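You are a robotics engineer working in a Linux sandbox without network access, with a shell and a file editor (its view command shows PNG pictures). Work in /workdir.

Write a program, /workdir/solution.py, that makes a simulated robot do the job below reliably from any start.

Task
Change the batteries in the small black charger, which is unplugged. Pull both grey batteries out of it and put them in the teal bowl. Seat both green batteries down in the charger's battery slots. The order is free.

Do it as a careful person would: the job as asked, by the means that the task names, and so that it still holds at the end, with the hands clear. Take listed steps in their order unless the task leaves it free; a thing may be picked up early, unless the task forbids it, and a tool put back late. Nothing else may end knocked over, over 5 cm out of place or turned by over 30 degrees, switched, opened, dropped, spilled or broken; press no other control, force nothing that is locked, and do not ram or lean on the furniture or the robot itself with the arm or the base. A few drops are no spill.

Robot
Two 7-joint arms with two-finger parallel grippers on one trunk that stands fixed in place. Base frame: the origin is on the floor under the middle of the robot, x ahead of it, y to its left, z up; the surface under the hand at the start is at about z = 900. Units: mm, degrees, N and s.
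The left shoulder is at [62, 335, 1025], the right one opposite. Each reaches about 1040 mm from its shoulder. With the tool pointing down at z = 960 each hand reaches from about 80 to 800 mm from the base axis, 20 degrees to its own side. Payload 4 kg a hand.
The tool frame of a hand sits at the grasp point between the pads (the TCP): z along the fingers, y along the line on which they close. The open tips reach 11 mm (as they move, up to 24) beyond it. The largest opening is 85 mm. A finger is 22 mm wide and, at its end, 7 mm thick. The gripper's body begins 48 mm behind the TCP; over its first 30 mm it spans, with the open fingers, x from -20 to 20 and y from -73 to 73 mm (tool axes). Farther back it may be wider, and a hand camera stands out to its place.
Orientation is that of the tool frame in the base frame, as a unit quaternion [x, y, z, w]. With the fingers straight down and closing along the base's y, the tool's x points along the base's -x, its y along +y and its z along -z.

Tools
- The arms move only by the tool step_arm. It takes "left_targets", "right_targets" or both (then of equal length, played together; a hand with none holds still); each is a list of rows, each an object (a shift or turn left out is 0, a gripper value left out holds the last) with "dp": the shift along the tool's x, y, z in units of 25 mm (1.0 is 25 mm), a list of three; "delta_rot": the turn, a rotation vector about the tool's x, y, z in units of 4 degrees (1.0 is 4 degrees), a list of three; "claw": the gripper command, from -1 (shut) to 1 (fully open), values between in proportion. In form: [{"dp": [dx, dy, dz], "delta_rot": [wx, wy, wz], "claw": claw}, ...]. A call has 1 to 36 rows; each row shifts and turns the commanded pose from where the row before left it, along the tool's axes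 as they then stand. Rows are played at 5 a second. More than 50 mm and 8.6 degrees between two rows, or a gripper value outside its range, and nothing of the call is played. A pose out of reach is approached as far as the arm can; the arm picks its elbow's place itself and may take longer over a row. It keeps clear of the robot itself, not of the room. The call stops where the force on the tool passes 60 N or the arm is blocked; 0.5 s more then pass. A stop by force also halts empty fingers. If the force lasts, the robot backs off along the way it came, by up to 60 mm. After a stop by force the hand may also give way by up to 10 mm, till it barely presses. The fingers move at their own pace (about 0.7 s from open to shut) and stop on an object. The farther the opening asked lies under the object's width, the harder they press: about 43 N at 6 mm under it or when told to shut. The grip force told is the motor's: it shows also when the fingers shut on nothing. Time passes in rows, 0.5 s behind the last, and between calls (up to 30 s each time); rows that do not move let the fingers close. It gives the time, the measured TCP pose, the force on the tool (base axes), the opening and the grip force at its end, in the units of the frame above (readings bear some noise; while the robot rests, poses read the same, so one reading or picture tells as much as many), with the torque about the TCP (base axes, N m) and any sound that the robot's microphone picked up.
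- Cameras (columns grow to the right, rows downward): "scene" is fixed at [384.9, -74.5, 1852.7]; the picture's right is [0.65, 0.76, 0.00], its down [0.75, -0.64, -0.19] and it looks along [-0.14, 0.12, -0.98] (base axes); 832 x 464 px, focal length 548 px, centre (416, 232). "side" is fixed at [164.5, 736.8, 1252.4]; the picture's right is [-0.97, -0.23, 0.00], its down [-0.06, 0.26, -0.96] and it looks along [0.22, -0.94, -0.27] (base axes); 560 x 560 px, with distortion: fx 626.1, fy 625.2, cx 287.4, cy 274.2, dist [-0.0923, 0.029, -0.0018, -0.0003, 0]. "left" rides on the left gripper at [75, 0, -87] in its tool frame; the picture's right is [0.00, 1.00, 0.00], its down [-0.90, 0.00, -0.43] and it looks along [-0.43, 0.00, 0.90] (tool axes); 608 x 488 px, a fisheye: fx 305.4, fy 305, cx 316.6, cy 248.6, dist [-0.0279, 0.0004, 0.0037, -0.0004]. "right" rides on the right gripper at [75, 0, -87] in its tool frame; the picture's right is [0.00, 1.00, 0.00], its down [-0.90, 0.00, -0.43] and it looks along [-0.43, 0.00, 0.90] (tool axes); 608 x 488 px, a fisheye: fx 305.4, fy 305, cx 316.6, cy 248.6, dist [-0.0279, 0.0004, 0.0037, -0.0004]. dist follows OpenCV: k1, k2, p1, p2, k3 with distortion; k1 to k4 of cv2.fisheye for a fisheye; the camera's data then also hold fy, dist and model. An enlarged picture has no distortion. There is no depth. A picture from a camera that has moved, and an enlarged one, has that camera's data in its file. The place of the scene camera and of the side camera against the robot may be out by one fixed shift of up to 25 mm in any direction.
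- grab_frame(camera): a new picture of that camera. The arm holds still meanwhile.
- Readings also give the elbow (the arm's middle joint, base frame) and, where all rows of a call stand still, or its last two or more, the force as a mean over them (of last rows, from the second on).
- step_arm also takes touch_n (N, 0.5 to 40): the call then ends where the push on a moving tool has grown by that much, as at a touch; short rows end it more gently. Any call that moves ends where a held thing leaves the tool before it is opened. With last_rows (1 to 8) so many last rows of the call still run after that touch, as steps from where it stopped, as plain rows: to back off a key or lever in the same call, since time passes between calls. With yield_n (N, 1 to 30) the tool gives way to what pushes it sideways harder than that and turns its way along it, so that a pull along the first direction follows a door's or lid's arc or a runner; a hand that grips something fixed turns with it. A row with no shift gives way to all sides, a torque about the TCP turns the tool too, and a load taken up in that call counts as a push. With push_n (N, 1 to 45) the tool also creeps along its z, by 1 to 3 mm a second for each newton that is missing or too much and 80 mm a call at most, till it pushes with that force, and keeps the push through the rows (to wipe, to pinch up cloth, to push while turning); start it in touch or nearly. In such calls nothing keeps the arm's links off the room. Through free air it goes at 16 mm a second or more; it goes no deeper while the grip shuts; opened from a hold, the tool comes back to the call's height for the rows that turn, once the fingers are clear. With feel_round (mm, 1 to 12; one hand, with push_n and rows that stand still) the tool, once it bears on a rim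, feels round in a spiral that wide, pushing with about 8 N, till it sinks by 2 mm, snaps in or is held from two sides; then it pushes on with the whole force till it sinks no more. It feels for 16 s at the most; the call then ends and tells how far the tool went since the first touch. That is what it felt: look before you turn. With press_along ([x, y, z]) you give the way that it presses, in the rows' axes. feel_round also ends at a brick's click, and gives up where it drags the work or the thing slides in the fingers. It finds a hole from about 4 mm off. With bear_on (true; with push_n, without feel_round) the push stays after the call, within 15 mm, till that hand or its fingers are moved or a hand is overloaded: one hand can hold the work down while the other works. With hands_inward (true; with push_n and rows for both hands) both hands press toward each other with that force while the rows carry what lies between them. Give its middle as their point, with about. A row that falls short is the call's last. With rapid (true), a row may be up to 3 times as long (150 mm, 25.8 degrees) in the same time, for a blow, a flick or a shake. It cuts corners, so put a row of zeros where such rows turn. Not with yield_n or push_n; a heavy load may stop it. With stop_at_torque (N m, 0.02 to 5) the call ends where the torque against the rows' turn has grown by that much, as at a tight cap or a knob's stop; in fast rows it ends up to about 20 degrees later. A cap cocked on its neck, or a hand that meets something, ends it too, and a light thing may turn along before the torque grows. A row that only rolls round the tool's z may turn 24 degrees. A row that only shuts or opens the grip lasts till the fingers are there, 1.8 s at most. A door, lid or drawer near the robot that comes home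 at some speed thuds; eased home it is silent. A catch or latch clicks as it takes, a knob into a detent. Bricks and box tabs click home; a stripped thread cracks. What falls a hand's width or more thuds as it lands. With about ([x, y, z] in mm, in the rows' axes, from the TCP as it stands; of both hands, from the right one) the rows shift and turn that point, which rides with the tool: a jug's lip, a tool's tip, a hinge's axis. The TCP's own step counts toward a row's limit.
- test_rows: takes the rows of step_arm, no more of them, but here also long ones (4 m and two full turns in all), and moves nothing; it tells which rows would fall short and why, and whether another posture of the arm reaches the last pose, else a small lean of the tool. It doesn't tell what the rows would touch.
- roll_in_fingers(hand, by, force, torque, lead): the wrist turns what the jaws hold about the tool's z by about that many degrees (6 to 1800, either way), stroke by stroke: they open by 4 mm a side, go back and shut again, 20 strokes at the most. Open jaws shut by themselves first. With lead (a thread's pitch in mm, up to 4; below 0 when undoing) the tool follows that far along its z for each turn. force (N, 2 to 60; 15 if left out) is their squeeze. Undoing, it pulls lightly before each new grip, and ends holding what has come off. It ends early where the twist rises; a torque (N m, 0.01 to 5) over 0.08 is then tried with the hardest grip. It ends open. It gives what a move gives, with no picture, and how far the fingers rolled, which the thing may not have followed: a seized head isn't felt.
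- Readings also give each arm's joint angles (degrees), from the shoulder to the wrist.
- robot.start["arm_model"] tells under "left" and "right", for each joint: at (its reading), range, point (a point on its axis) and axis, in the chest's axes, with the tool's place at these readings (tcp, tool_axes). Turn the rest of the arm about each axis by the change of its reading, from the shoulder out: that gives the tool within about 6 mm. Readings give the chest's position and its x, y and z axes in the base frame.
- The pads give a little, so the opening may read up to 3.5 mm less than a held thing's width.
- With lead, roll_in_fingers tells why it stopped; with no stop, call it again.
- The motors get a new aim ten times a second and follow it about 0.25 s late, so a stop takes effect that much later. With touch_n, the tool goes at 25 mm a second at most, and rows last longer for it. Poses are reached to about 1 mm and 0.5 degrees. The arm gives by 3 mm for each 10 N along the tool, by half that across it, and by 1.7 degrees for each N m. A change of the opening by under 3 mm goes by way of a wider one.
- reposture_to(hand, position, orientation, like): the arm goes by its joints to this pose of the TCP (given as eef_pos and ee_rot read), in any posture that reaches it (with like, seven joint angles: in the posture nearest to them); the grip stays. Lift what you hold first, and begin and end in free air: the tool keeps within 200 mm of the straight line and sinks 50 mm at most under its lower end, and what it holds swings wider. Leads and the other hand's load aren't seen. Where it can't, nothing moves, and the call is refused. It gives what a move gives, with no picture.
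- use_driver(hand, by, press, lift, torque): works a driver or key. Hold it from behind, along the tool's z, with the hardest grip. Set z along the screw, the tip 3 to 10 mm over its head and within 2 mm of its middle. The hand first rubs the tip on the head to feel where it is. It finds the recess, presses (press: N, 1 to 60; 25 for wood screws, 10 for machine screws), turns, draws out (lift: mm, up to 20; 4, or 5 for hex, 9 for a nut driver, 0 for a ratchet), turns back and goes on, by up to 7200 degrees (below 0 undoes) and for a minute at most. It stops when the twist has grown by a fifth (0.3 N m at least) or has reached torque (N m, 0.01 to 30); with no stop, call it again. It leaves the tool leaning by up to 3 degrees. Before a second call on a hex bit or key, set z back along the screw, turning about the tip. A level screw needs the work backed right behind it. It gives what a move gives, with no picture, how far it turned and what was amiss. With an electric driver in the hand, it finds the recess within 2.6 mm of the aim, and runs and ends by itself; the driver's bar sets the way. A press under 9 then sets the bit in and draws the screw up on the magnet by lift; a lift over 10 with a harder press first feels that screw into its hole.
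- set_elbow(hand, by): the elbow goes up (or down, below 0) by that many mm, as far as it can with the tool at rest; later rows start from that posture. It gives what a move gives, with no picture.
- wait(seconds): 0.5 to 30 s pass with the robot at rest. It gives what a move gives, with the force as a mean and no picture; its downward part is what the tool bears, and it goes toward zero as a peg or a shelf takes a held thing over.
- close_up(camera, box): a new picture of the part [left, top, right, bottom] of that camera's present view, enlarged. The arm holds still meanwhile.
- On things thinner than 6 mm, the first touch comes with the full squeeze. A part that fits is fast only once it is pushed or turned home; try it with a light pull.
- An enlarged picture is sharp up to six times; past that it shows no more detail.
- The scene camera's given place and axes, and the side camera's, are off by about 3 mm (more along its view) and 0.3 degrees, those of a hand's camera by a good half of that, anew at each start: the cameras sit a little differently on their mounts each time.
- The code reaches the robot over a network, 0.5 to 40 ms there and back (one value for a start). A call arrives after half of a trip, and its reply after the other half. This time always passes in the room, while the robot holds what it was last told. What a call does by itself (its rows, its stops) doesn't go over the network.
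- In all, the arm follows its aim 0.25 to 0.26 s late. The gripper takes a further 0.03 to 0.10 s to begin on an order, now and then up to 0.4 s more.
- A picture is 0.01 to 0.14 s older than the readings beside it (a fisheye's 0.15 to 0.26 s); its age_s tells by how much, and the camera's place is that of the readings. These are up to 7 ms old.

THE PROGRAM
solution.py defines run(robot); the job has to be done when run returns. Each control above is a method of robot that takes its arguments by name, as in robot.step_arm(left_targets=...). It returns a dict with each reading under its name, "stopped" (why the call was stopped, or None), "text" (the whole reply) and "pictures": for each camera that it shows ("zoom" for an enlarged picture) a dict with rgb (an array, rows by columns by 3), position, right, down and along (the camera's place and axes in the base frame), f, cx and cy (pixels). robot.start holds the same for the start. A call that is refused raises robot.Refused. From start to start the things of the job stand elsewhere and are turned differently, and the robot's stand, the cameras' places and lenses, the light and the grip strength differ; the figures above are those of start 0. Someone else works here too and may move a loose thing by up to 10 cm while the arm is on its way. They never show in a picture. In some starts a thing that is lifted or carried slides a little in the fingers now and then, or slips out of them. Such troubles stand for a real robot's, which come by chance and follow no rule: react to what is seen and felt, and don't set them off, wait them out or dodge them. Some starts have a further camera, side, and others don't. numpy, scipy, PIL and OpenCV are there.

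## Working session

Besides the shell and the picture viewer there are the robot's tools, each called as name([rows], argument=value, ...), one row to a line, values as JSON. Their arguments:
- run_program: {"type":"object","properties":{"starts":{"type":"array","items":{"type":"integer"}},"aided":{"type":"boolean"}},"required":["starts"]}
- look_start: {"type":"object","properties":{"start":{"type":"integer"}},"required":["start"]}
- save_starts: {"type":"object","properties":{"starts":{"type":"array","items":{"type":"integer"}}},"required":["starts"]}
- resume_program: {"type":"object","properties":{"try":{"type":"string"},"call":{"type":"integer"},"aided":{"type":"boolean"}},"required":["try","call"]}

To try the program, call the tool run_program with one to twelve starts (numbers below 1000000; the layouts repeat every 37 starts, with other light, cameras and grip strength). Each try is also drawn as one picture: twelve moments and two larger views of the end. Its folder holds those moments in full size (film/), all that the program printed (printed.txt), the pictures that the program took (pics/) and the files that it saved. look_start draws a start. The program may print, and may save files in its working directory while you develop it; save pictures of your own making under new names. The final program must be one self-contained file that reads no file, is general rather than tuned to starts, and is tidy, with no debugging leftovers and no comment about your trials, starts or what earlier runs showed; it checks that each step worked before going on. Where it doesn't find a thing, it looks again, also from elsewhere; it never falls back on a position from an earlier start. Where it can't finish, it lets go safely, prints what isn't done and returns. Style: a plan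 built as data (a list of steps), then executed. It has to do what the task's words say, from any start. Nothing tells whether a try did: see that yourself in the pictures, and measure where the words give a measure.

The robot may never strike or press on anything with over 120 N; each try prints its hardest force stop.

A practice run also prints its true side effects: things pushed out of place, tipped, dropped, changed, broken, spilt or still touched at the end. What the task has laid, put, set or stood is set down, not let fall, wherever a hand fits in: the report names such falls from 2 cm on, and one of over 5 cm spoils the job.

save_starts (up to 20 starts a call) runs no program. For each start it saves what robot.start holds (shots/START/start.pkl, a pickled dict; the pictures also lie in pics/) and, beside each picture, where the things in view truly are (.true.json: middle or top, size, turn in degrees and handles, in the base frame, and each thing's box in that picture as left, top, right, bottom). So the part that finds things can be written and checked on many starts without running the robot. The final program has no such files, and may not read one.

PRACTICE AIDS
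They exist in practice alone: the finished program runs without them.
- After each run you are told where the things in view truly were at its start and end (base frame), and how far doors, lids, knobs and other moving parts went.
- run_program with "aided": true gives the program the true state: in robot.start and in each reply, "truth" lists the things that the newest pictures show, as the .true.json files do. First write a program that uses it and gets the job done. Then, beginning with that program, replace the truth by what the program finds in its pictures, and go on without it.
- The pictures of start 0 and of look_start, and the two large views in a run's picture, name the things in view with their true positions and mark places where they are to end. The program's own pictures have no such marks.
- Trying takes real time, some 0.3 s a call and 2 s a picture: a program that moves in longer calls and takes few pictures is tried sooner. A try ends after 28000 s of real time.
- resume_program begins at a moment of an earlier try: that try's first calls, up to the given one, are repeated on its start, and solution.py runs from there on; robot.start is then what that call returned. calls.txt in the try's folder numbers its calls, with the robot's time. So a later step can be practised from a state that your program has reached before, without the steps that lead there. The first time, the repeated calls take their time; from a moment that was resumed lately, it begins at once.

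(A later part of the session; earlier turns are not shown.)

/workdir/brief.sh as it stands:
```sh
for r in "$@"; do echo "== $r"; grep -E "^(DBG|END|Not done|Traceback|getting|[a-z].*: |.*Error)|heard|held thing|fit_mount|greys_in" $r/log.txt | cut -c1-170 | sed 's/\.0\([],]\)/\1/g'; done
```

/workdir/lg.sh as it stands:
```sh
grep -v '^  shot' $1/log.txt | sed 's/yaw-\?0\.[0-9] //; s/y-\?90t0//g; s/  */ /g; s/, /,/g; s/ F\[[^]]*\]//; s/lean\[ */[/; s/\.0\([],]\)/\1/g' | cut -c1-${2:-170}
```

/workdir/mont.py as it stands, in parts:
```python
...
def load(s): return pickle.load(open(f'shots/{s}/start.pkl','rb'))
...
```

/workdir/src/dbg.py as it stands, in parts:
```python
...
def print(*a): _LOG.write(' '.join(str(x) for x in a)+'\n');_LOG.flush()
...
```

run_program(starts=[42,50,54,55,58,70,71,74], aided=true)

```text
start 42: the program ran to its end; ended at 226 s after 137 calls; force stops 0; side effects: none; picture: runs/021_start42/film.png
truly, at the start (base frame, mm): spent battery middle [537.0, 18.0, 932.0], turned 90.0 degrees; teal baby bowl middle [387.0, -77.0, 921.0], turned -159.0 degrees; spent battery middle [536.0, 42.0, 932.0], turned 90.0 degrees; rechargeable battery middle [331.0, 84.0, 907.0], turned 90.0 degrees; battery charger bay top [537.0, 30.0, 921.0], turned -90.0 degrees; rechargeable battery middle [365.0, 180.0, 907.0], turned 90.0 degrees; iron heat dial middle [590.0, 285.0, 979.0], turned to 0.0 degrees (shut 0.0, open 270.0); empty drink can middle [350.0, -270.0, 957.0], turned 90.0 degrees; iron middle [590.0, 300.0, 976.0], turned -90.0 degrees; battery charger middle [530.0, 30.0, 916.0], turned -90.0 degrees; battery charger right contact spring middle [565.0, 17.0, 928.0], slid to 0.9 (shut 0.0, open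 4.0); battery charger left contact spring middle [565.0, 43.0, 928.0], slid to 0.9 (shut 0.0, open 4.0); battery charger cord middle [624.0, 14.0, 922.0]; face flannel middle [553.0, 499.0, 901.0]; nappy unit top drawer middle [442.0, 254.0, 758.0], slid to 0.0 (shut 0.0, open 400.0); can crusher lever middle [538.0, -450.0, 1153.0], turned to 50.0 degrees (shut -8.0, open 50.0)
truly, at the end (base frame, mm): spent battery middle [386.0, -94.0, 911.0], turned 90.0 degrees; teal baby bowl middle [387.0, -77.0, 921.0], turned -159.0 degrees; spent battery middle [388.0, -64.0, 911.0], turned 90.0 degrees; rechargeable battery middle [532.0, 17.0, 931.0], turned -90.0 degrees; battery charger bay top [532.0, 28.0, 921.0], turned -90.0 degrees; rechargeable battery middle [532.0, 38.0, 931.0], turned -90.0 degrees; empty drink can middle [350.0, -270.0, 957.0], turned 90.0 degrees; can crusher lever middle [538.0, -450.0, 1153.0], turned to 50.0 degrees (shut -8.0, open 50.0); face flannel middle [553.0, 499.0, 901.0]; iron heat dial middle [590.0, 285.0, 979.0], turned to 0.0 degrees (shut 0.0, open 270.0); iron middle [590.0, 300.0, 976.0], turned -90.0 degrees; dog unit drawer middle [441.0, -321.0, 756.0], slid to 0.0 (shut 0.0, open 400.0)
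truly, parts that move: iron heat dial turns from 0 (shut) to 270 (open) degrees: 0 at the start, 0 to 0 on the way, 0 at the end; battery charger right contact spring slides from 0 (shut) to 4 (open) mm: 0.9 at the start, -0 to 1.4 on the way, 1.4 at the end; battery charger left contact spring slides from 0 (shut) to 4 (open) mm: 0.9 at the start, -0 to 1.4 on the way, 1.4 at the end; nappy unit top drawer slides from 0 (shut) to 400 (open) mm: 0 at the start, 0 to 0 on the way, 0 at the end; can crusher lever turns from -8 (shut) to 50 (open) degrees: 50 at the start, 50 to 50 on the way, 50 at the end; dog unit drawer slides from 0 (shut) to 400 (open) mm: 0 at the start, 0 to 0 on the way, 0 at the end; nappy unit second drawer slides from 0 (shut) to 400 (open) mm: 0 at the start, 0 to 0 on the way, 0 at the end

start 50: the program ran to its end; ended at 234 s after 141 calls; force stops 0; side effects: none; picture: runs/021_start50/film.png
truly, at the start (base frame, mm): spent battery middle [587.0, 18.0, 932.0], turned 90.0 degrees; teal baby bowl middle [573.0, -205.0, 921.0], turned 27.0 degrees; spent battery middle [587.0, 42.0, 932.0], turned 90.0 degrees; rechargeable battery middle [409.0, 384.0, 907.0], turned 90.0 degrees; battery charger bay top [587.0, 30.0, 921.0], turned -90.0 degrees; rechargeable battery middle [566.0, -56.0, 907.0], turned 90.0 degrees; empty drink can middle [400.0, -270.0, 957.0], turned 90.0 degrees; iron heat dial middle [640.0, 285.0, 979.0], turned to 0.0 degrees (shut 0.0, open 270.0); iron middle [640.0, 300.0, 976.0], turned -90.0 degrees; battery charger middle [580.0, 30.0, 916.0], turned -90.0 degrees; battery charger left contact spring middle [615.0, 43.0, 928.0], slid to 0.9 (shut 0.0, open 4.0); battery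 charger right contact spring middle [615.0, 17.0, 928.0], slid to 0.9 (shut 0.0, open 4.0); nappy unit top drawer middle [492.0, 254.0, 758.0], slid to 0.0 (shut 0.0, open 400.0); battery charger cord middle [674.0, 14.0, 922.0]; can crusher lever middle [588.0, -450.0, 1153.0], turned to 50.0 degrees (shut -8.0, open 50.0); face flannel middle [604.0, 499.0, 901.0]
truly, at the end (base frame, mm): spent battery middle [565.0, -224.0, 911.0], turned 71.0 degrees; teal baby bowl middle [573.0, -204.0, 921.0], turned 27.0 degrees; spent battery middle [573.0, -197.0, 911.0], turned 75.0 degrees; rechargeable battery middle [583.0, 18.0, 931.0], turned -90.0 degrees; battery charger bay top [583.0, 30.0, 921.0], turned -90.0 degrees; rechargeable battery middle [582.0, 42.0, 931.0], turned -90.0 degrees; empty drink can middle [400.0, -270.0, 957.0], turned 90.0 degrees; can crusher lever middle [588.0, -450.0, 1153.0], turned to 50.0 degrees (shut -8.0, open 50.0); face flannel middle [604.0, 499.0, 901.0]; iron heat dial middle [640.0, 285.0, 979.0], turned to 0.0 degrees (shut 0.0, open 270.0)
truly, parts that move: iron heat dial turns from 0 (shut) to 270 (open) degrees: 0 at the start, 0 to 0 on the way, 0 at the end; battery charger left contact spring slides from 0 (shut) to 4 (open) mm: 0.9 at the start, -0 to 1.4 on the way, 1.4 at the end; battery charger right contact spring slides from 0 (shut) to 4 (open) mm: 0.9 at the start, -0 to 1.4 on the way, 1.4 at the end; nappy unit top drawer slides from 0 (shut) to 400 (open) mm: 0 at the start, 0 to 0 on the way, 0 at the end; can crusher lever turns from -8 (shut) to 50 (open) degrees: 50 at the start, 50 to 50 on the way, 50 at the end; dog unit drawer slides from 0 (shut) to 400 (open) mm: 0 at the start, 0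 to 0 on the way, 0 at the end; nappy unit second drawer slides from 0 (shut) to 400 (open) mm: 0 at the start, 0 to 0 on the way, 0 at the end

start 54: the program ran to its end; ended at 240 s after 143 calls; force stops 0; side effects: none; picture: runs/021_start54/film.png
truly, at the start (base frame, mm): spent battery middle [537.0, 18.0, 932.0], turned 90.0 degrees; teal baby bowl middle [396.0, -106.0, 921.0], turned -113.0 degrees; spent battery middle [537.0, 42.0, 932.0], turned 90.0 degrees; rechargeable battery middle [246.0, 342.0, 907.0], turned 90.0 degrees; battery charger bay top [537.0, 30.0, 921.0], turned -90.0 degrees; rechargeable battery middle [472.0, 114.0, 907.0], turned 90.0 degrees; iron heat dial middle [590.0, 285.0, 979.0], turned to 0.0 degrees (shut 0.0, open 270.0); empty drink can middle [350.0, -270.0, 957.0], turned 90.0 degrees; iron middle [590.0, 300.0, 976.0], turned -90.0 degrees; battery charger middle [530.0, 30.0, 916.0], turned -90.0 degrees; battery charger right contact spring middle [565.0, 17.0, 928.0], slid to 0.9 (shut 0.0, open 4.0); battery charger left contact spring middle [565.0, 43.0, 928.0], slid to 0.9 (shut 0.0, open 4.0); battery charger cord middle [624.0, 14.0, 922.0]; can crusher lever middle [538.0, -450.0, 1153.0], turned to 50.0 degrees (shut -8.0, open 50.0); face flannel middle [554.0, 499.0, 901.0]; nappy unit top drawer middle [442.0, 254.0, 758.0], slid to 0.0 (shut 0.0, open 400.0)
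truly, at the end (base frame, mm): spent battery middle [393.0, -121.0, 911.0], turned 90.0 degrees; teal baby bowl middle [396.0, -106.0, 921.0], turned -114.0 degrees; spent battery middle [396.0, -92.0, 911.0], turned 90.0 degrees; rechargeable battery middle [532.0, 42.0, 931.0], turned -90.0 degrees; battery charger bay top [533.0, 32.0, 921.0], turned -90.0 degrees; rechargeable battery middle [532.0, 20.0, 931.0], turned -90.0 degrees; empty drink can middle [350.0, -270.0, 957.0], turned 90.0 degrees; can crusher lever middle [538.0, -450.0, 1153.0], turned to 50.0 degrees (shut -8.0, open 50.0); face flannel middle [554.0, 499.0, 901.0]; iron heat dial middle [590.0, 285.0, 979.0], turned to 0.0 degrees (shut 0.0, open 270.0); iron middle [590.0, 300.0, 976.0], turned -90.0 degrees; dog unit drawer middle [441.0, -321.0, 756.0], slid to 0.0 (shut 0.0, open 400.0)
truly, parts that move: iron heat dial turns from 0 (shut) to 270 (open) degrees: 0 at the start, 0 to 0 on the way, 0 at the end; battery charger right contact spring slides from 0 (shut) to 4 (open) mm: 0.9 at the start, -0 to 1.4 on the way, 1.4 at the end; battery charger left contact spring slides from 0 (shut) to 4 (open) mm: 0.9 at the start, -0 to 1.4 on the way, 1.4 at the end; can crusher lever turns from -8 (shut) to 50 (open) degrees: 50 at the start, 50 to 50 on the way, 50 at the end; nappy unit top drawer slides from 0 (shut) to 400 (open) mm: 0 at the start, 0 to 0 on the way, 0 at the end; nappy unit second drawer slides from 0 (shut) to 400 (open) mm: 0 at the start, 0 to 0 on the way, 0 at the end; dog unit drawer slides from 0 (shut) to 400 (open) mm: 0 at the start, 0 to 0 on the way, 0 at the end

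start 55: the program ran to its end; ended at 234 s after 139 calls; force stops 0; side effects: none; picture: runs/021_start55/film.png
truly, at the start (base frame, mm): spent battery middle [637.0, 18.0, 932.0], turned 90.0 degrees; teal baby bowl middle [570.0, -274.0, 921.0], turned -23.0 degrees; spent battery middle [636.0, 42.0, 932.0], turned 90.0 degrees; rechargeable battery middle [541.0, 161.0, 907.0], turned 90.0 degrees; battery charger bay top [637.0, 30.0, 921.0], turned -90.0 degrees; rechargeable battery middle [443.0, -132.0, 907.0], turned 90.0 degrees; empty drink can middle [450.0, -270.0, 957.0], turned 90.0 degrees; battery charger middle [630.0, 30.0, 916.0], turned -90.0 degrees; iron heat dial middle [690.0, 285.0, 979.0], turned to 0.0 degrees (shut 0.0, open 270.0); battery charger left contact spring middle [665.0, 43.0, 928.0], slid to 0.9 (shut 0.0, open 4.0); battery charger right contact spring middle [665.0, 17.0, 928.0], slid to 0.9 (shut 0.0, open 4.0); iron middle [690.0, 300.0, 976.0], turned -90.0 degrees; battery charger cord middle [724.0, 15.0, 922.0]; nappy unit top drawer middle [542.0, 254.0, 758.0], slid to 0.0 (shut 0.0, open 400.0); can crusher lever middle [638.0, -450.0, 1153.0], turned to 50.0 degrees (shut -8.0, open 50.0); battery charger plug middle [810.0, 30.0, 921.0], turned -90.0 degrees
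truly, at the end (base frame, mm): spent battery middle [558.0, -261.0, 911.0], turned -43.0 degrees; teal baby bowl middle [570.0, -274.0, 921.0], turned -23.0 degrees; spent battery middle [580.0, -280.0, 911.0], turned -30.0 degrees; rechargeable battery middle [631.0, 40.0, 931.0], turned -89.0 degrees; battery charger bay top [631.0, 29.0, 921.0], turned -90.0 degrees; rechargeable battery middle [631.0, 17.0, 931.0], turned -90.0 degrees; empty drink can middle [450.0, -270.0, 957.0], turned 90.0 degrees; can crusher lever middle [638.0, -450.0, 1153.0], turned to 50.0 degrees (shut -8.0, open 50.0)
truly, parts that move: iron heat dial turns from 0 (shut) to 270 (open) degrees: 0 at the start, 0 to 0 on the way, 0 at the end; battery charger left contact spring slides from 0 (shut) to 4 (open) mm: 0.9 at the start, -0 to 1.4 on the way, 1.3 at the end; battery charger right contact spring slides from 0 (shut) to 4 (open) mm: 0.9 at the start, -0 to 1.4 on the way, 1.4 at the end; nappy unit top drawer slides from 0 (shut) to 400 (open) mm: 0 at the start, 0 to 0 on the way, 0 at the end; can crusher lever turns from -8 (shut) to 50 (open) degrees: 50 at the start, 50 to 50 on the way, 50 at the end; dog unit drawer slides from 0 (shut) to 400 (open) mm: 0 at the start, 0 to 0 on the way, 0 at the end; nappy unit second drawer slides from 0 (shut) to 400 (open) mm: 0 at the start, 0 to 0 on the way, 0 at the end

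start 58: the program ran to its end; ended at 227 s after 136 calls; force stops 0; side effects: none; picture: runs/021_start58/film.png
truly, at the start (base frame, mm): spent battery middle [587.0, 18.0, 932.0], turned 90.0 degrees; teal baby bowl middle [702.0, -106.0, 921.0], turned 107.0 degrees; spent battery middle [587.0, 42.0, 932.0], turned 90.0 degrees; rechargeable battery middle [440.0, 225.0, 907.0], turned 90.0 degrees; battery charger bay top [587.0, 30.0, 921.0], turned -90.0 degrees; rechargeable battery middle [376.0, 276.0, 907.0], turned 90.0 degrees; empty drink can middle [400.0, -270.0, 957.0], turned 90.0 degrees; iron heat dial middle [640.0, 285.0, 979.0], turned to 0.0 degrees (shut 0.0, open 270.0); battery charger middle [580.0, 30.0, 916.0], turned -90.0 degrees; iron middle [640.0, 300.0, 976.0], turned -90.0 degrees; battery charger right contact spring middle [615.0, 17.0, 928.0], slid to 0.9 (shut 0.0, open 4.0); battery charger left contact spring middle [615.0, 43.0, 928.0], slid to 0.9 (shut 0.0, open 4.0); battery charger cord middle [674.0, 14.0, 922.0]; nappy unit top drawer middle [492.0, 254.0, 758.0], slid to 0.0 (shut 0.0, open 400.0); face flannel middle [604.0, 499.0, 901.0]; can crusher lever middle [588.0, -450.0, 1153.0], turned to 50.0 degrees (shut -8.0, open 50.0)
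truly, at the end (base frame, mm): spent battery middle [701.0, -122.0, 911.0], turned 92.0 degrees; teal baby bowl middle [702.0, -107.0, 921.0], turned 107.0 degrees; spent battery middle [700.0, -95.0, 911.0], turned 90.0 degrees; rechargeable battery middle [583.0, 20.0, 931.0], turned -90.0 degrees; battery charger bay top [584.0, 32.0, 921.0], turned -90.0 degrees; rechargeable battery middle [583.0, 47.0, 931.0], turned -90.0 degrees; empty drink can middle [400.0, -270.0, 957.0], turned 90.0 degrees; can crusher lever middle [588.0, -450.0, 1153.0], turned to 50.0 degrees (shut -8.0, open 50.0); face flannel middle [604.0, 499.0, 901.0]; iron heat dial middle [640.0, 285.0, 979.0], turned to 0.0 degrees (shut 0.0, open 270.0)
truly, parts that move: iron heat dial turns from 0 (shut) to 270 (open) degrees: 0 at the start, 0 to 0 on the way, 0 at the end; battery charger right contact spring slides from 0 (shut) to 4 (open) mm: 0.9 at the start, -0 to 1.4 on the way, 1.4 at the end; battery charger left contact spring slides from 0 (shut) to 4 (open) mm: 0.9 at the start, -0 to 1.4 on the way, 1.4 at the end; nappy unit top drawer slides from 0 (shut) to 400 (open) mm: 0 at the start, 0 to 0 on the way, 0 at the end; can crusher lever turns from -8 (shut) to 50 (open) degrees: 50 at the start, 50 to 50 on the way, 50 at the end; dog unit drawer slides from 0 (shut) to 400 (open) mm: 0 at the start, 0 to 0 on the way, 0 at the end; nappy unit second drawer slides from 0 (shut) to 400 (open) mm: 0 at the start, 0 to 0 on the way, 0 at the end

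start 70: the program ran to its end; ended at 249 s after 138 calls; force stops 0; side effects: none; picture: runs/021_start70/film.png
truly, at the start (base frame, mm): spent battery middle [637.0, 68.0, 932.0], turned 90.0 degrees; teal baby bowl middle [410.0, 6.0, 921.0], turned -121.0 degrees; spent battery middle [637.0, 92.0, 932.0], turned 90.0 degrees; rechargeable battery middle [483.0, 436.0, 907.0], turned 90.0 degrees; battery charger bay top [637.0, 80.0, 921.0], turned -90.0 degrees; rechargeable battery middle [460.0, 227.0, 907.0], turned 90.0 degrees; empty drink can middle [450.0, -220.0, 957.0], turned 90.0 degrees; battery charger middle [630.0, 80.0, 916.0], turned -90.0 degrees; battery charger right contact spring middle [665.0, 67.0, 928.0], slid to 0.9 (shut 0.0, open 4.0); battery charger left contact spring middle [665.0, 93.0, 928.0], slid to 0.9 (shut 0.0, open 4.0); iron heat dial middle [690.0, 335.0, 979.0], turned to 0.0 degrees (shut 0.0, open 270.0)
truly, at the end (base frame, mm): spent battery middle [407.0, -8.0, 911.0], turned 91.0 degrees; teal baby bowl middle [410.0, 6.0, 921.0], turned -121.0 degrees; spent battery middle [409.0, 21.0, 911.0], turned 90.0 degrees; rechargeable battery middle [635.0, 68.0, 931.0], turned -90.0 degrees; battery charger bay top [635.0, 81.0, 921.0], turned -90.0 degrees; rechargeable battery middle [635.0, 92.0, 931.0], turned -90.0 degrees; empty drink can middle [450.0, -220.0, 957.0], turned 90.0 degrees; can crusher lever middle [638.0, -400.0, 1153.0], turned to 50.0 degrees (shut -8.0, open 50.0)
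truly, parts that move: battery charger right contact spring slides from 0 (shut) to 4 (open) mm: 0.9 at the start, -0 to 1.5 on the way, 1.4 at the end; battery charger left contact spring slides from 0 (shut) to 4 (open) mm: 0.9 at the start, -0 to 1.4 on the way, 1.4 at the end; iron heat dial turns from 0 (shut) to 270 (open) degrees: 0 at the start, 0 to 0 on the way, 0 at the end; can crusher lever turns from -8 (shut) to 50 (open) degrees: 50 at the start, 50 to 50 on the way, 50 at the end; nappy unit top drawer slides from 0 (shut) to 400 (open) mm: 0 at the start, 0 to 0 on the way, 0 at the end; dog unit drawer slides from 0 (shut) to 400 (open) mm: 0 at the start, 0 to 0 on the way, 0 at the end; nappy unit second drawer slides from 0 (shut) to 400 (open) mm: 0 at the start, 0 to 0 on the way, 0 at the end

start 71: the program ran to its end; ended at 234 s after 137 calls; force stops 0; side effects: none; picture: runs/021_start71/film.png
truly, at the start (base frame, mm): spent battery middle [637.0, -32.0, 932.0], turned 90.0 degrees; teal baby bowl middle [717.0, -287.0, 921.0], turned -108.0 degrees; spent battery middle [637.0, -8.0, 932.0], turned 90.0 degrees; rechargeable battery middle [438.0, 318.0, 907.0], turned 90.0 degrees; battery charger bay top [637.0, -20.0, 921.0], turned -90.0 degrees; rechargeable battery middle [401.0, -216.0, 907.0], turned 90.0 degrees; empty drink can middle [450.0, -320.0, 957.0], turned 90.0 degrees; battery charger middle [630.0, -20.0, 916.0], turned -90.0 degrees; battery charger right contact spring middle [665.0, -33.0, 928.0], slid to 0.9 (shut 0.0, open 4.0); battery charger left contact spring middle [665.0, -7.0, 928.0], slid to 0.9 (shut 0.0, open 4.0); iron heat dial middle [690.0, 235.0, 979.0],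 turned to 0.0 degrees (shut 0.0, open 270.0)
truly, at the end (base frame, mm): spent battery middle [712.0, -307.0, 911.0], turned 76.0 degrees; teal baby bowl middle [717.0, -287.0, 921.0], turned -108.0 degrees; spent battery middle [721.0, -274.0, 911.0], turned 75.0 degrees; rechargeable battery middle [632.0, -7.0, 931.0], turned -89.0 degrees; battery charger bay top [633.0, -24.0, 921.0], turned -89.0 degrees; rechargeable battery middle [633.0, -35.0, 931.0], turned -90.0 degrees; empty drink can middle [450.0, -320.0, 957.0], turned 90.0 degrees; can crusher lever middle [638.0, -500.0, 1153.0], turned to 50.0 degrees (shut -8.0, open 50.0); hand brush middle [410.0, 810.0, 939.0], turned -90.0 degrees
truly, parts that move: battery charger right contact spring slides from 0 (shut) to 4 (open) mm: 0.9 at the start, -0 to 1.4 on the way, 1.4 at the end; battery charger left contact spring slides from 0 (shut) to 4 (open) mm: 0.9 at the start, -0 to 1.4 on the way, 1.3 at the end; iron heat dial turns from 0 (shut) to 270 (open) degrees: 0 at the start, 0 to 0 on the way, 0 at the end; can crusher lever turns from -8 (shut) to 50 (open) degrees: 50 at the start, 50 to 50 on the way, 50 at the end; nappy unit top drawer slides from 0 (shut) to 400 (open) mm: 0 at the start, 0 to 0 on the way, 0 at the end; dog unit drawer slides from 0 (shut) to 400 (open) mm: 0 at the start, 0 to 0 on the way, 0 at the end; nappy unit second drawer slides from 0 (shut) to 400 (open) mm: 0 at the start, 0 to 0 on the way, 0 at the end

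start 74: the program ran to its end; ended at 241 s after 140 calls; force stops 0; side effects: none; picture: runs/021_start74/film.png
truly, at the start (base frame, mm): spent battery middle [587.0, 18.0, 932.0], turned 90.0 degrees; teal baby bowl middle [340.0, -133.0, 921.0], turned -40.0 degrees; spent battery middle [587.0, 42.0, 932.0], turned 90.0 degrees; rechargeable battery middle [342.0, 225.0, 907.0], turned 90.0 degrees; battery charger bay top [587.0, 30.0, 921.0], turned -90.0 degrees; rechargeable battery middle [456.0, 219.0, 907.0], turned 90.0 degrees; empty drink can middle [400.0, -270.0, 957.0], turned 90.0 degrees; battery charger right contact spring middle [615.0, 17.0, 928.0], slid to 0.9 (shut 0.0, open 4.0); battery charger middle [580.0, 30.0, 916.0], turned -90.0 degrees; battery charger left contact spring middle [615.0, 43.0, 928.0], slid to 0.9 (shut 0.0, open 4.0); battery charger cord middle [674.0, 14.0, 922.0]; can crusher lever middle [588.0, -450.0, 1153.0], turned to 50.0 degrees (shut -8.0, open 50.0); battery charger plug middle [760.0, 30.0, 921.0], turned -90.0 degrees; iron heat dial middle [640.0, 285.0, 979.0], turned to 0.0 degrees (shut 0.0, open 270.0); dog unit drawer middle [491.0, -321.0, 756.0], slid to 0.0 (shut 0.0, open 400.0); iron middle [640.0, 300.0, 976.0], turned -90.0 degrees
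truly, at the end (base frame, mm): spent battery middle [338.0, -151.0, 911.0], turned 90.0 degrees; teal baby bowl middle [340.0, -134.0, 921.0], turned -40.0 degrees; spent battery middle [337.0, -120.0, 911.0], turned 89.0 degrees; rechargeable battery middle [581.0, 18.0, 931.0], turned -90.0 degrees; battery charger bay top [581.0, 31.0, 921.0], turned -90.0 degrees; rechargeable battery middle [581.0, 44.0, 931.0], turned -90.0 degrees; empty drink can middle [400.0, -270.0, 957.0], turned 90.0 degrees; can crusher lever middle [588.0, -450.0, 1153.0], turned to 50.0 degrees (shut -8.0, open 50.0); face flannel middle [604.0, 499.0, 901.0]; iron heat dial middle [640.0, 285.0, 979.0], turned to 0.0 degrees (shut 0.0, open 270.0)
truly, parts that move: battery charger right contact spring slides from 0 (shut) to 4 (open) mm: 0.9 at the start, -0 to 1.4 on the way, 1.4 at the end; battery charger left contact spring slides from 0 (shut) to 4 (open) mm: 0.9 at the start, -0 to 1.4 on the way, 1.4 at the end; can crusher lever turns from -8 (shut) to 50 (open) degrees: 50 at the start, 50 to 50 on the way, 50 at the end; iron heat dial turns from 0 (shut) to 270 (open) degrees: 0 at the start, 0 to 0 on the way, 0 at the end; dog unit drawer slides from 0 (shut) to 400 (open) mm: 0 at the start, 0 to 0 on the way, 0 at the end; nappy unit top drawer slides from 0 (shut) to 400 (open) mm: 0 at the start, 0 to 0 on the way, 0 at the end; nappy unit second drawer slides from 0 (shut) to 400 (open) mm: 0 at the start, 0 to 0 on the way, 0 at the end
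```

```bash
cd /workdir && sh brief.sh runs/021_* | grep -v -E "fit_mount|greys_in" | cut -c1-140 | paste -sd' ' | sed 's/== /\n/g'; sh lg.sh runs/021_start71 200 | grep -A60 -m1 spot_held | cut -c1-165 | sed 's/ J\[[^]]*\]//'
```

```text
runs/021_start42 DBG press -1.0 -0.3 -0.2 DBG press 0.7 -0.7 -0.6 END calls 137 shots 41 cpu 28 t 225.6 
runs/021_start50 DBG press -0.3 -0.8 -0.8 DBG press 0.7 -0.6 -0.6 END calls 141 shots 41 cpu 27 t 234.0 
runs/021_start54 seat a green battery in the left slot: the left hand did not arrive (out of reach) getting clear: the left hand did not arrive (out of reach) getting clear: the left hand did not arrive (out of reach) getting clear: the left hand did not arrive (out of reach) DBG press -1.6 -0.9 -0.7 DBG press 0.4 -0.6 -0.6 END calls 143 shots 42 cpu 28 t 240.1 
runs/021_start55 DBG press -0.8 -0.4 -0.5 DBG press -0.3 -0.4 -0.6 END calls 139 shots 41 cpu 26 t 233.8 
runs/021_start58 DBG press 2.8 -0.7 -1.0 DBG press -0.0 -0.7 -0.8 END calls 136 shots 41 cpu 28 t 227.2 
runs/021_start70 DBG press -0.6 -0.6 -0.4 DBG press -1.5 -0.9 -0.5 END calls 138 shots 41 cpu 27 t 249.3 
runs/021_start71 DBG press -1.1 -0.2 -0.5 DBG press 1.9 -0.6 -0.6 END calls 137 shots 41 cpu 27 t 233.7 
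runs/021_start74 DBG press 0.5 -0.8 -0.6 DBG press -0.7 -0.6 -0.7 END calls 140 shots 41 cpu 26 t 240.7
> spot_held ([8.61,0,20.77],-0.49)
 #90 t154.5 l n6 [645.1,-9.2,976] [-0. -15.3] w13.9 | gr(643,-9,954)y-90t15
> see_charger ([637.89,-20.25,931],[1,0.01,-0])
> spot_held ([8.44,0,20.87],-0.77)
 #92 t155.9 l n2 [641.8,-8,975.9] [-0. -15.7] w13.9 | gr(640,-8,954)y-90t16
 #93 t158.8 l n13 [641.3,-8.9,959.2] [-0. -15.7] w13.9 TOUCH | gr(640,-9,937)y-90t16
 #94 t160.6 l n6 [636.7,-8.3,959.1] [-0. -15.7] w13.9 | ch(629,-20,916)y-89t0 gr(635,-9,937)y-90t16
 #95 t162.1 l n4 [636.7,-8.3,959.1] [-0. -15.7] w17.7 | gr(635,-9,935)y-89t11
 #96 t163.4 l n4 [629.4,-8.9,982] [-0.1 -15.7] w17.7 
 #97 t164.9 l n4 [657.8,-20,996.5] [-3.1 -5.6] w17.7 
> see_charger ([635.46,-20.03,931],[1,0.01,-0])
> green_in (green,[637.18,-9.07,931],[-1,-0.02,0])
 #99 t166.9 l n5 [644.9,-9,974] [0. -5.] w0.3 
 #100 t170.0 l n19 [645,-9.1,962.3] [-0.1 -5.2] w0.3 TOUCH | Sl1.4 gr(636,-9,931)y-89t2
 #101 t171.0 l n2 [645.1,-8.8,971] [0.1 -4.9] w0.3 
> press -0.21
 #102 t172.1 l n2 [622,-9.4,972.8] [-0. 0.1] w0.3 
 #103 t174.6 l n14 [621.8,-9.4,961.5] [-0. 0.1] w0.3 TOUCH 
 #104 t175.6 l n2 [621.9,-8.3,971.7] [-0. 0.1] w0.3 
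> press -0.47
DBG press -1.1 -0.2 -0.5
 #105 t179.8 l n18 [269.1,417.8,1151.5] yaw50.2 [0.2 0.1] w0.3 
 #106 t182.0 r n8 [443.4,-268.4,1108.3] yaw-49.9 [0.1 -0. ] w0.0 | Sl1.4 Sr0.0 ch(629,-20,916)y-89t0
> see_battery (green,[399.92,-216.65,907],[1,0,-0])
> choose_grip Way(0,right,[ 391.9 -216.7 927.5],y-180,(26.00,14.00,([8,0,20.47],0.00)))
 #108 t187.4 r n22 [390.9,-217.1,965.5] yaw-179.9 [-0. 0.2] w26.1 
> see_battery (green,[399.7,-216.4,907],[1,-0,-0])
 #110 t188.5 r n2 [391.9,-216,964.5] yaw-179.8 [-0. 0.2] w26.1 
 #111 t190.9 r n9 [391.9,-216.4,927.3] yaw179.7 [0.1 0.2] w26.1 
 #112 t192.6 r n4 [392,-216.4,927.4] yaw179.7 [0.1 0.2] w14.0 
 #113 t194.1 r n5 [392.8,-216.8,953.1] yaw179.7 [0.1 0.2] w14.0 | gr(402,-217,933)
 #114 t200.1 r n27 [640.6,-35.5,1007] yaw1.2 [5.2 -14.8] w13.6 | gr(636,-34,986)y-86t21
> see_charger ([635.21,-20.26,931],[1,0.01,-0])
> spot_held ([10.45,0,20.36],0.40)
 #116 t202.4 r n6 [642.5,-34.7,975.5] yaw1.2 [5.2 -14.8] w13.6 | gr(638,-33,954)y-86t21
> see_charger ([635.04,-19.95,931],[1,0.01,-0])
> spot_held ([10.45,0,20.36],0.40)
 #118 t203.9 r n2 [641.7,-33.6,974.4] yaw1.2 [5.2 -14.8] w13.6 | gr(637,-32,953)y-86t21
 #119 t206.8 r n13 [641.8,-34.2,957.3] yaw1.5 [5.4 -14.4] w13.6 TOUCH | gr(637,-32,937)y-84t23
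 #120 t208.6 r n6 [636.7,-33.9,957.4] yaw1.5 [5.4 -14.5] w13.6 | ch(626,-20,916) gr(632,-32,937)y-84t23 gr(633,-9,931)y-90t2
 #121 t209.9 r n4 [636.7,-33.9,957.3] yaw1.5 [5.4 -14.5] w17.3 | ch(626,-24,916) gr(632,-34,935)y-85t17 gr(632,-7,931)y-90t18
 #122 t211.2 r n4 [630.2,-36.2,980.8] yaw1.5 [5.4 -14.5] w17.3 
 #123 t212.9 r n4 [654.5,-19.9,997.7] [1.3 -2.2] w17.3 
> see_charger ([631.5,-24.26,931],[1,0.01,-0])
> green_in (green,[633.15,-34.37,931],[-1,-0.02,0])
 #125 t214.7 r n5 [639.8,-34.6,973.1] [0. -0.2] w0.0 
 #126 t217.9 r n19 [639.9,-34.4,961.4] [0.1 -0.5] w0.0 TOUCH | Sl1.3 Sr1.4 ch(626,-24,916)y-89t0 gr(632,-7,931)y-89t17 gr(633,-35,931)y-90t12
 #127 t218.8 r n2 [640,-33.2,972.4] [0.2 0. ] w0.0 
> press -0.57
 #128 t219.9 r n2 [618.5,-35,973.2] [0.1 0.2] w0.0 
 #129 t222.5 r n14 [618.3,-34.7,961.4] [0.1 0.2] w0.0 TOUCH | gr(633,-35,931)y-90t13
 #130 t223.4 r n2 [618.3,-34.5,971.5] [0.1 0.1] w0.0 
> press -0.57
DBG press 1.9 -0.6 -0.6
 #131 t224.9 r n4 [651.6,-25.3,995.3] [0.5 -1.1] w0.0 
> see_charger ([631.65,-24.24,931],[1,0.01,-0])
> green_in (green,[631.97,-35.67,931],[-1,0,0])
> green_in (green,[631.64,-7.24,931],[-1,-0.02,0])
 #133 t228.0 r n10 [768.2,-309.3,1056.7] yaw-23.8 [0.4 -13.1] w0.0 
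> see_bowl [717,-288,904]
 #135 t229.5 r n4 [777.8,-314.7,1018.2] yaw-23.8 [0.1 -11.2] w0.0 
```

```bash
cd /workdir && for r in runs/020_* runs/021_*; do echo "${r#runs/}"; sh lg.sh $r 250 | awk '/spot_held/{n++} n>=4' | grep -m2 -A2 TOUCH | head -3 | tail -2 | sed 's/ J\[[^]]*\]//; s/ #[0-9]* t[0-9.]*//' ; done | cut -c1-140
```

```text
020_start39
 l n6 [585.6,15.4,958.3] yaw1.3 [5. -15.6] w13.9 | ch(577,31,916)y-89t0 gr(583,17,937)y-88t16 gr(584,42,931)y-89t15
 l n4 [585.6,15.3,958.3] yaw1.3 [5. -15.6] w17.3 | ch(577,29,916)y-89t0 gr(583,40,931)y-89t15 gr(584,16,935)y-87t12
020_start42
020_start43
 l n6 [637.5,19,958.9] [4.8 -14.8] w14.0 | ch(629,32,916)y-91t0 gr(635,21,937)y-90t15 gr(635,43,931)y-91t10
 l n4 [637.5,19,958.7] [4.8 -14.8] w17.5 | gr(635,21,935)y-90t11 gr(636,43,931)y-91t9
020_start46
 l n6 [533.4,13.6,960.7] yaw2.1 [5.3 -14.5] w13.9 | ch(525,27,916)y-89t0 gr(531,15,938)y-87t16 gr(531,38,931)y-89t15
 l n4 [533.1,13.5,959.5] yaw2.1 [5.3 -14.4] w17.5 | gr(531,15,935)y-88t11 gr(531,37,931)y-89t16
020_start47
 l n6 [586.2,16.8,959.3] yaw1.2 [5.1 -15.4] w14.0 | ch(576,31,916) gr(582,18,937)y-88t16 gr(582,44,931)y-90t14
 l n4 [586.1,17.1,958.8] yaw1.2 [5. -15.] w16.9 | Sl1.3 gr(582,18,935)y-88t12
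020_start48
 l n6 [537.2,15.1,959.3] yaw2.2 [4.7 -6.8] w14.1 | ch(525,30,916) gr(531,17,936)y-88t14 gr(531,42,931)y-90t15
 l n4 [537.3,15.2,958.3] yaw2.2 [4.7 -6.8] w18.0 | Sl1.3 ch(525,30,916)y-89t0 gr(531,17,935)y-88t10 gr(531,43,931)y-90t15
021_start42
 l n6 [532.6,14.7,962.8] yaw1.6 [5.1 -16. ] w13.9 | ch(525,28,916) gr(531,16,939)y-87t17 gr(532,38,931)y-90t7
 l n4 [532.6,14.7,962.8] yaw1.6 [5.1 -16. ] w17.6 | gr(532,17,935)y-92t19
021_start50
 l n6 [588,16.5,962.4] yaw1.8 [5.2 -7.6] w13.7 | ch(576,30,916) gr(582,19,937)y-91t17 gr(582,42,931)y-90t14
 l n4 [588,16.4,961.9] yaw1.8 [5.2 -7.6] w17.9 | gr(582,19,935)y-91t16
021_start54
 l n6 [539,18.9,958.9] yaw1.4 [5. 0.2] w14.0 | ch(525,32,916) gr(531,21,936)y-89t14 gr(532,42,931)y-91t16
 l n4 [539,18.9,958.9] yaw1.4 [5. 0.2] w18.1 | gr(531,21,935)y-91t12
021_start55
 r n6 [635,14.3,958.8] yaw1.4 [5.7 -14.7] w13.9 | ch(625,29,916) gr(631,16,937)y-90t15 gr(631,40,931)y-90t6
 r n4 [634.9,14.5,958.7] yaw1.3 [5.6 -14.6] w17.3 | Sl1.3 gr(631,17,935)y-92t19
021_start58
 l n6 [584.6,18.1,960.7] yaw1.3 [5.6 -15.6] w14.2 | ch(577,32,916) gr(582,20,938)y-88t16 gr(583,47,931)y-90t15
 l n4 [584.7,18.2,960.6] yaw1.3 [5.6 -15.6] w18.8 | gr(583,20,936)y-89t10
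021_start70
 l n6 [642.9,66.2,961.4] yaw1.9 [4.8 -0.1] w13.6 | ch(628,81,916) gr(634,68,937)y-85t21 gr(635,92,931)y-90t15
 l n4 [642.9,66.1,961.3] yaw1.9 [4.8 -0.1] w17.6 | gr(634,68,935)y-86t19
021_start71
 r n6 [636.7,-33.9,957.4] yaw1.5 [5.4 -14.5] w13.6 | ch(626,-20,916) gr(632,-32,937)y-84t23 gr(633,-9,931)y-90t2
 r n4 [636.7,-33.9,957.3] yaw1.5 [5.4 -14.5] w17.3 | ch(626,-24,916) gr(632,-34,935)y-85t17 gr(632,-7,931)y-90t18
021_start74
 l n6 [583.2,18.2,957.6] [5.3 -14.6] w13.3 | ch(574,32,916) gr(580,20,937)y-87t18 gr(580,45,931)y-90t15
 l n4 [583.1,18,956.6] [5.3 -14.6] w17.6 | Sl1.3 ch(574,31,916) gr(580,19,935)y-86t17 gr(580,44,931)y-90t15
```

```bash
cd /workdir && sh lg.sh runs/021_start54 330 | grep -B8 -A8 -m1 "did not arrive" | cut -c1-330; grep -n "" runs/021_start71/calls.txt | sed -n 128,134p | cut -c1-120
```

```text
 #68 t111.5 r n4 [460.3,-106.2,1017.2] [0.1 -0.1] w17.5 J[23,22,-7,148] 
> greys_in_bowl 2.08
> count_greys 2
 #70 t115.1 r n14 [272.3,-420.5,1149] yaw-49.9 [0.1 0.2] w0.2 J[1,-12,18,146] 
 #71 t117.8 l n11 [514.1,164,1112.2] yaw50.1 [-0.1 -0.2] w0.0 J[162,-37,106,84] | Sl0.0 Sr0.0 ch(529,29,916)y-89t0
> see_battery (green,[471.44,112.61,907],[1,0,-0])
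> choose_grip Way(2.4,left,[460.6 112.6 927.4],y-180,(26.00,14.00,([7.92,0,21.76],8.00)))
 #73 t119.9 l n9 [540.9,84.6,1075.4] yaw21.2 [-0.3 -0.1] w0.0 J[175,-53,90,99] ['left hand out of reach,approached as far as the arm can: row 5 (row 5: joint 1 at its end (1 is at the shoulder); short by 20.0 mm and 6.0 degrees)'] 
seat a green battery in the left slot: the left hand did not arrive (out of reach)
 #74 t120.6 l n5 [541.2,85.7,1080.8] yaw21.2 [-0.3 -0.1] w0.0 J[175,-52,90,99] ['left hand out of reach,approached as far as the arm can: row 1 (row 1: joint 1 at its end (1 is at the shoulder); short by 23.0 mm and 0.0 degrees)'] 
getting clear: the left hand did not arrive (out of reach)
 #75 t121.4 l n4 [541.8,86.8,1085.5] yaw21.7 [-0.8 -0.6] w0.0 J[175,-52,89,99] ['left hand out of reach,approached as far as the arm can: row 1 (row 1: joint 1 at its end (1 is at the shoulder); short by 34.0 mm and 0.0 degrees)'] 
getting clear: the left hand did not arrive (out of reach)
 #76 t122.1 l n4 [542,87.2,1089] yaw21.7 [-0.8 -0.6] w0.0 J[175,-52,89,99] ['left hand out of reach,approached as far as the arm can: row 1 (row 1: joint 1 at its end (1 is at the shoulder); short by 34.0 mm and 0.0 degrees)'] 
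getting clear: the left hand did not arrive (out of reach)
 #77 t125.0 l n12 [301.6,376.5,991.2] yaw30.4 [-0.1 -0. ] w0.0 J[103,-52,56,89] 
> see_battery (green,[244.84,340.9,907],[1,-0,-0])
128:128 219.9 s step_arm
129:129 222.5 s step_arm
130:130 223.4 s step_arm
131:131 224.9 s step_arm
132:132 224.9 s close_up
133:133 228.0 s step_arm
134:134 228.0 s grab_frame
```

```bash
cd /workdir && for r in 021_start54 019_start44 020_start42; do echo $r; grep -E " l n[0-9]" runs/$r/log.txt | head -9 | sed -E 's/.* l n[0-9]+ (\[[^]]*\]).*(J\[[^]]*\]).*/\1 \2/; s/\.[0-9]//g' | paste -sd' '; done; python3 - <<'E'
import pickle,numpy as np
for n in range(37):
    d=pickle.load(open(f'/workdir/shots/{n}/start.pkl','rb'))
    print(n,*[f"{s[0]}{np.round(d[s+'_eef_pos']).astype(int).tolist()} J{np.round(d[s+'_joint angles'][:5]).astype(int).tolist()}".replace(', ',',') for s in('left','right')])
E
```

```text
021_start54
[269, 419, 1150] J[68, -32, 46, 108] [340, 358, 1131] J[78, -22, 50, 111] [500, 329, 1129] J[131, -26, 100, 123] [520, 110, 1128] J[169, -35, 105, 127] [339, 107, 1130] J[142, -16, 80, 117] [270, 420, 1150] J[81, -39, 44, 96] [514, 164, 1112] J[162, -37, 106, 84] [540, 84, 1075] J[175, -53, 90, 99] [541, 85, 1080] J[175, -52, 90, 99]
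019_start44
[270, 419, 1149] J[-117, 25, -127, 120] [340, 359, 1132] J[-109, 15, -125, 123] [502, 330, 1132] J[-136, -22, -111, 170] [517, 108, 1130] J[-123, -29, -122, 174] [340, 110, 1133] J[-81, -5, -115, 145] [271, 421, 1151] J[-105, 31, -127, 110] [591, 186, 1112] J[-4, 44, -60, 95] [558, 104, 956] J[45, 53, 16, -123] [556, 99, 954] J[45, 54, 16, -123]
020_start42
[266, 421, 1149] J[-109, 30, -128, 112] [338, 363, 1129] J[-98, 21, -122, 115] [500, 329, 1130] J[-42, 26, -74, 122] [517, 107, 1132] J[-5, 36, -72, 126] [340, 108, 1129] J[-25, 17, -89, 116] [270, 419, 1148] J[-95, 37, -130, 98] [408, 230, 989] J[-37, 30, -79, 79] [557, 26, 1043] J[9, 53, -71, 123] [537, 30, 1035] J[7, 51, -72, 119]
0 l[333,175,1180] J[27,0,-3,82,0] r[437,-143,1132] J[7,17,-28,73,8]
1 l[386,249,1194] J[6,4,-9,75,1] r[355,-125,1193] J[31,7,-5,72,1]
2 l[433,154,1133] J[0,17,-35,74,10] r[357,-118,1193] J[34,8,-2,71,0]
3 l[405,218,1161] J[136,-24,88,80,24] r[364,-94,1169] J[36,10,-2,73,0]
4 l[409,210,1132] J[-22,12,-52,81,10] r[442,-128,1132] J[9,19,-29,71,9]
5 l[410,207,1133] J[-23,14,-55,81,11] r[445,-116,1132] J[12,20,-26,69,8]
6 l[417,194,1132] J[-9,12,-38,79,8] r[437,-142,1132] J[5,17,-30,73,9]
7 l[325,190,1200] J[42,-2,14,80,0] r[440,-134,1132] J[6,18,-32,71,9]
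8 l[397,232,1132] J[-43,22,-86,84,23] r[368,-78,1132] J[34,12,-6,78,1]
9 l[316,205,1208] J[42,-3,15,80,1] r[424,-177,1132] J[-6,15,-39,77,9]
10 l[360,110,1158] J[37,8,1,77,0] r[344,-153,1192] J[30,4,-2,76,0]
11 l[387,249,1155] J[-49,17,-83,82,17] r[374,-45,1132] J[43,15,2,73,0]
12 l[372,270,1179] J[5,1,-6,81,0] r[371,-60,1132] J[38,14,-4,75,1]
13 l[395,235,1132] J[-43,18,-79,84,17] r[347,-144,1172] J[33,4,0,79,0]
14 l[361,106,1180] J[34,9,-3,72,0] r[399,-229,1157] J[-32,12,-62,79,11]
15 l[409,210,1132] J[-33,20,-74,81,19] r[427,-171,1132] J[-2,14,-34,76,8]
16 l[408,211,1132] J[-12,10,-37,82,6] r[357,-120,1219] J[33,8,-3,66,0]
17 l[313,209,1232] J[27,-2,1,75,0] r[368,-80,1132] J[34,11,-6,78,1]
18 l[426,174,1132] J[0,14,-31,77,7] r[393,-240,1153] J[-45,21,-88,81,22]
19 l[303,223,1213] J[74,-9,41,82,6] r[434,-151,1133] J[0,17,-37,74,10]
20 l[392,241,1184] J[5,5,-11,76,1] r[368,-76,1186] J[38,12,-1,67,0]
21 l[309,215,1228] J[28,-4,3,77,0] r[371,-62,1172] J[41,14,0,68,0]
22 l[340,161,1199] J[30,3,0,76,0] r[418,-193,1156] J[-9,13,-39,75,8]
23 l[430,162,1132] J[0,15,-34,75,8] r[420,-186,1133] J[-11,14,-44,78,10]
24 l[408,212,1133] J[-19,11,-47,82,8] r[363,-99,1192] J[34,10,-4,68,1]
25 l[411,206,1132] J[-6,10,-32,81,5] r[346,-147,1189] J[30,4,-2,76,0]
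26 l[380,258,1159] J[-42,6,-62,82,6] r[357,-118,1176] J[33,7,-2,75,0]
27 l[386,250,1153] J[-38,8,-59,83,6] r[369,-72,1160] J[38,12,-2,71,0]
28 l[363,99,1187] J[38,10,1,70,0] r[333,-175,1211] J[32,1,3,75,0]
29 l[361,106,1157] J[37,8,1,77,0] r[402,-223,1132] J[-36,16,-71,83,15]
30 l[356,291,1182] J[116,-31,62,85,29] r[370,-68,1132] J[39,12,-2,76,0]
31 l[359,288,1209] J[-64,18,-99,76,18] r[365,-92,1199] J[38,11,0,66,0]
32 l[374,268,1192] J[10,1,0,78,0] r[447,-107,1132] J[16,20,-22,68,7]
33 l[378,262,1185] J[8,2,-4,79,0] r[455,-67,1132] J[26,23,-14,62,5]
34 l[441,131,1132] J[7,18,-30,71,9] r[412,-204,1132] J[-26,16,-62,80,14]
35 l[369,275,1183] J[-56,25,-103,80,25] r[372,-53,1154] J[15,18,-40,69,12]
36 l[386,250,1191] J[-47,20,-90,75,21] r[366,-85,1189] J[38,12,-1,67,0]
```

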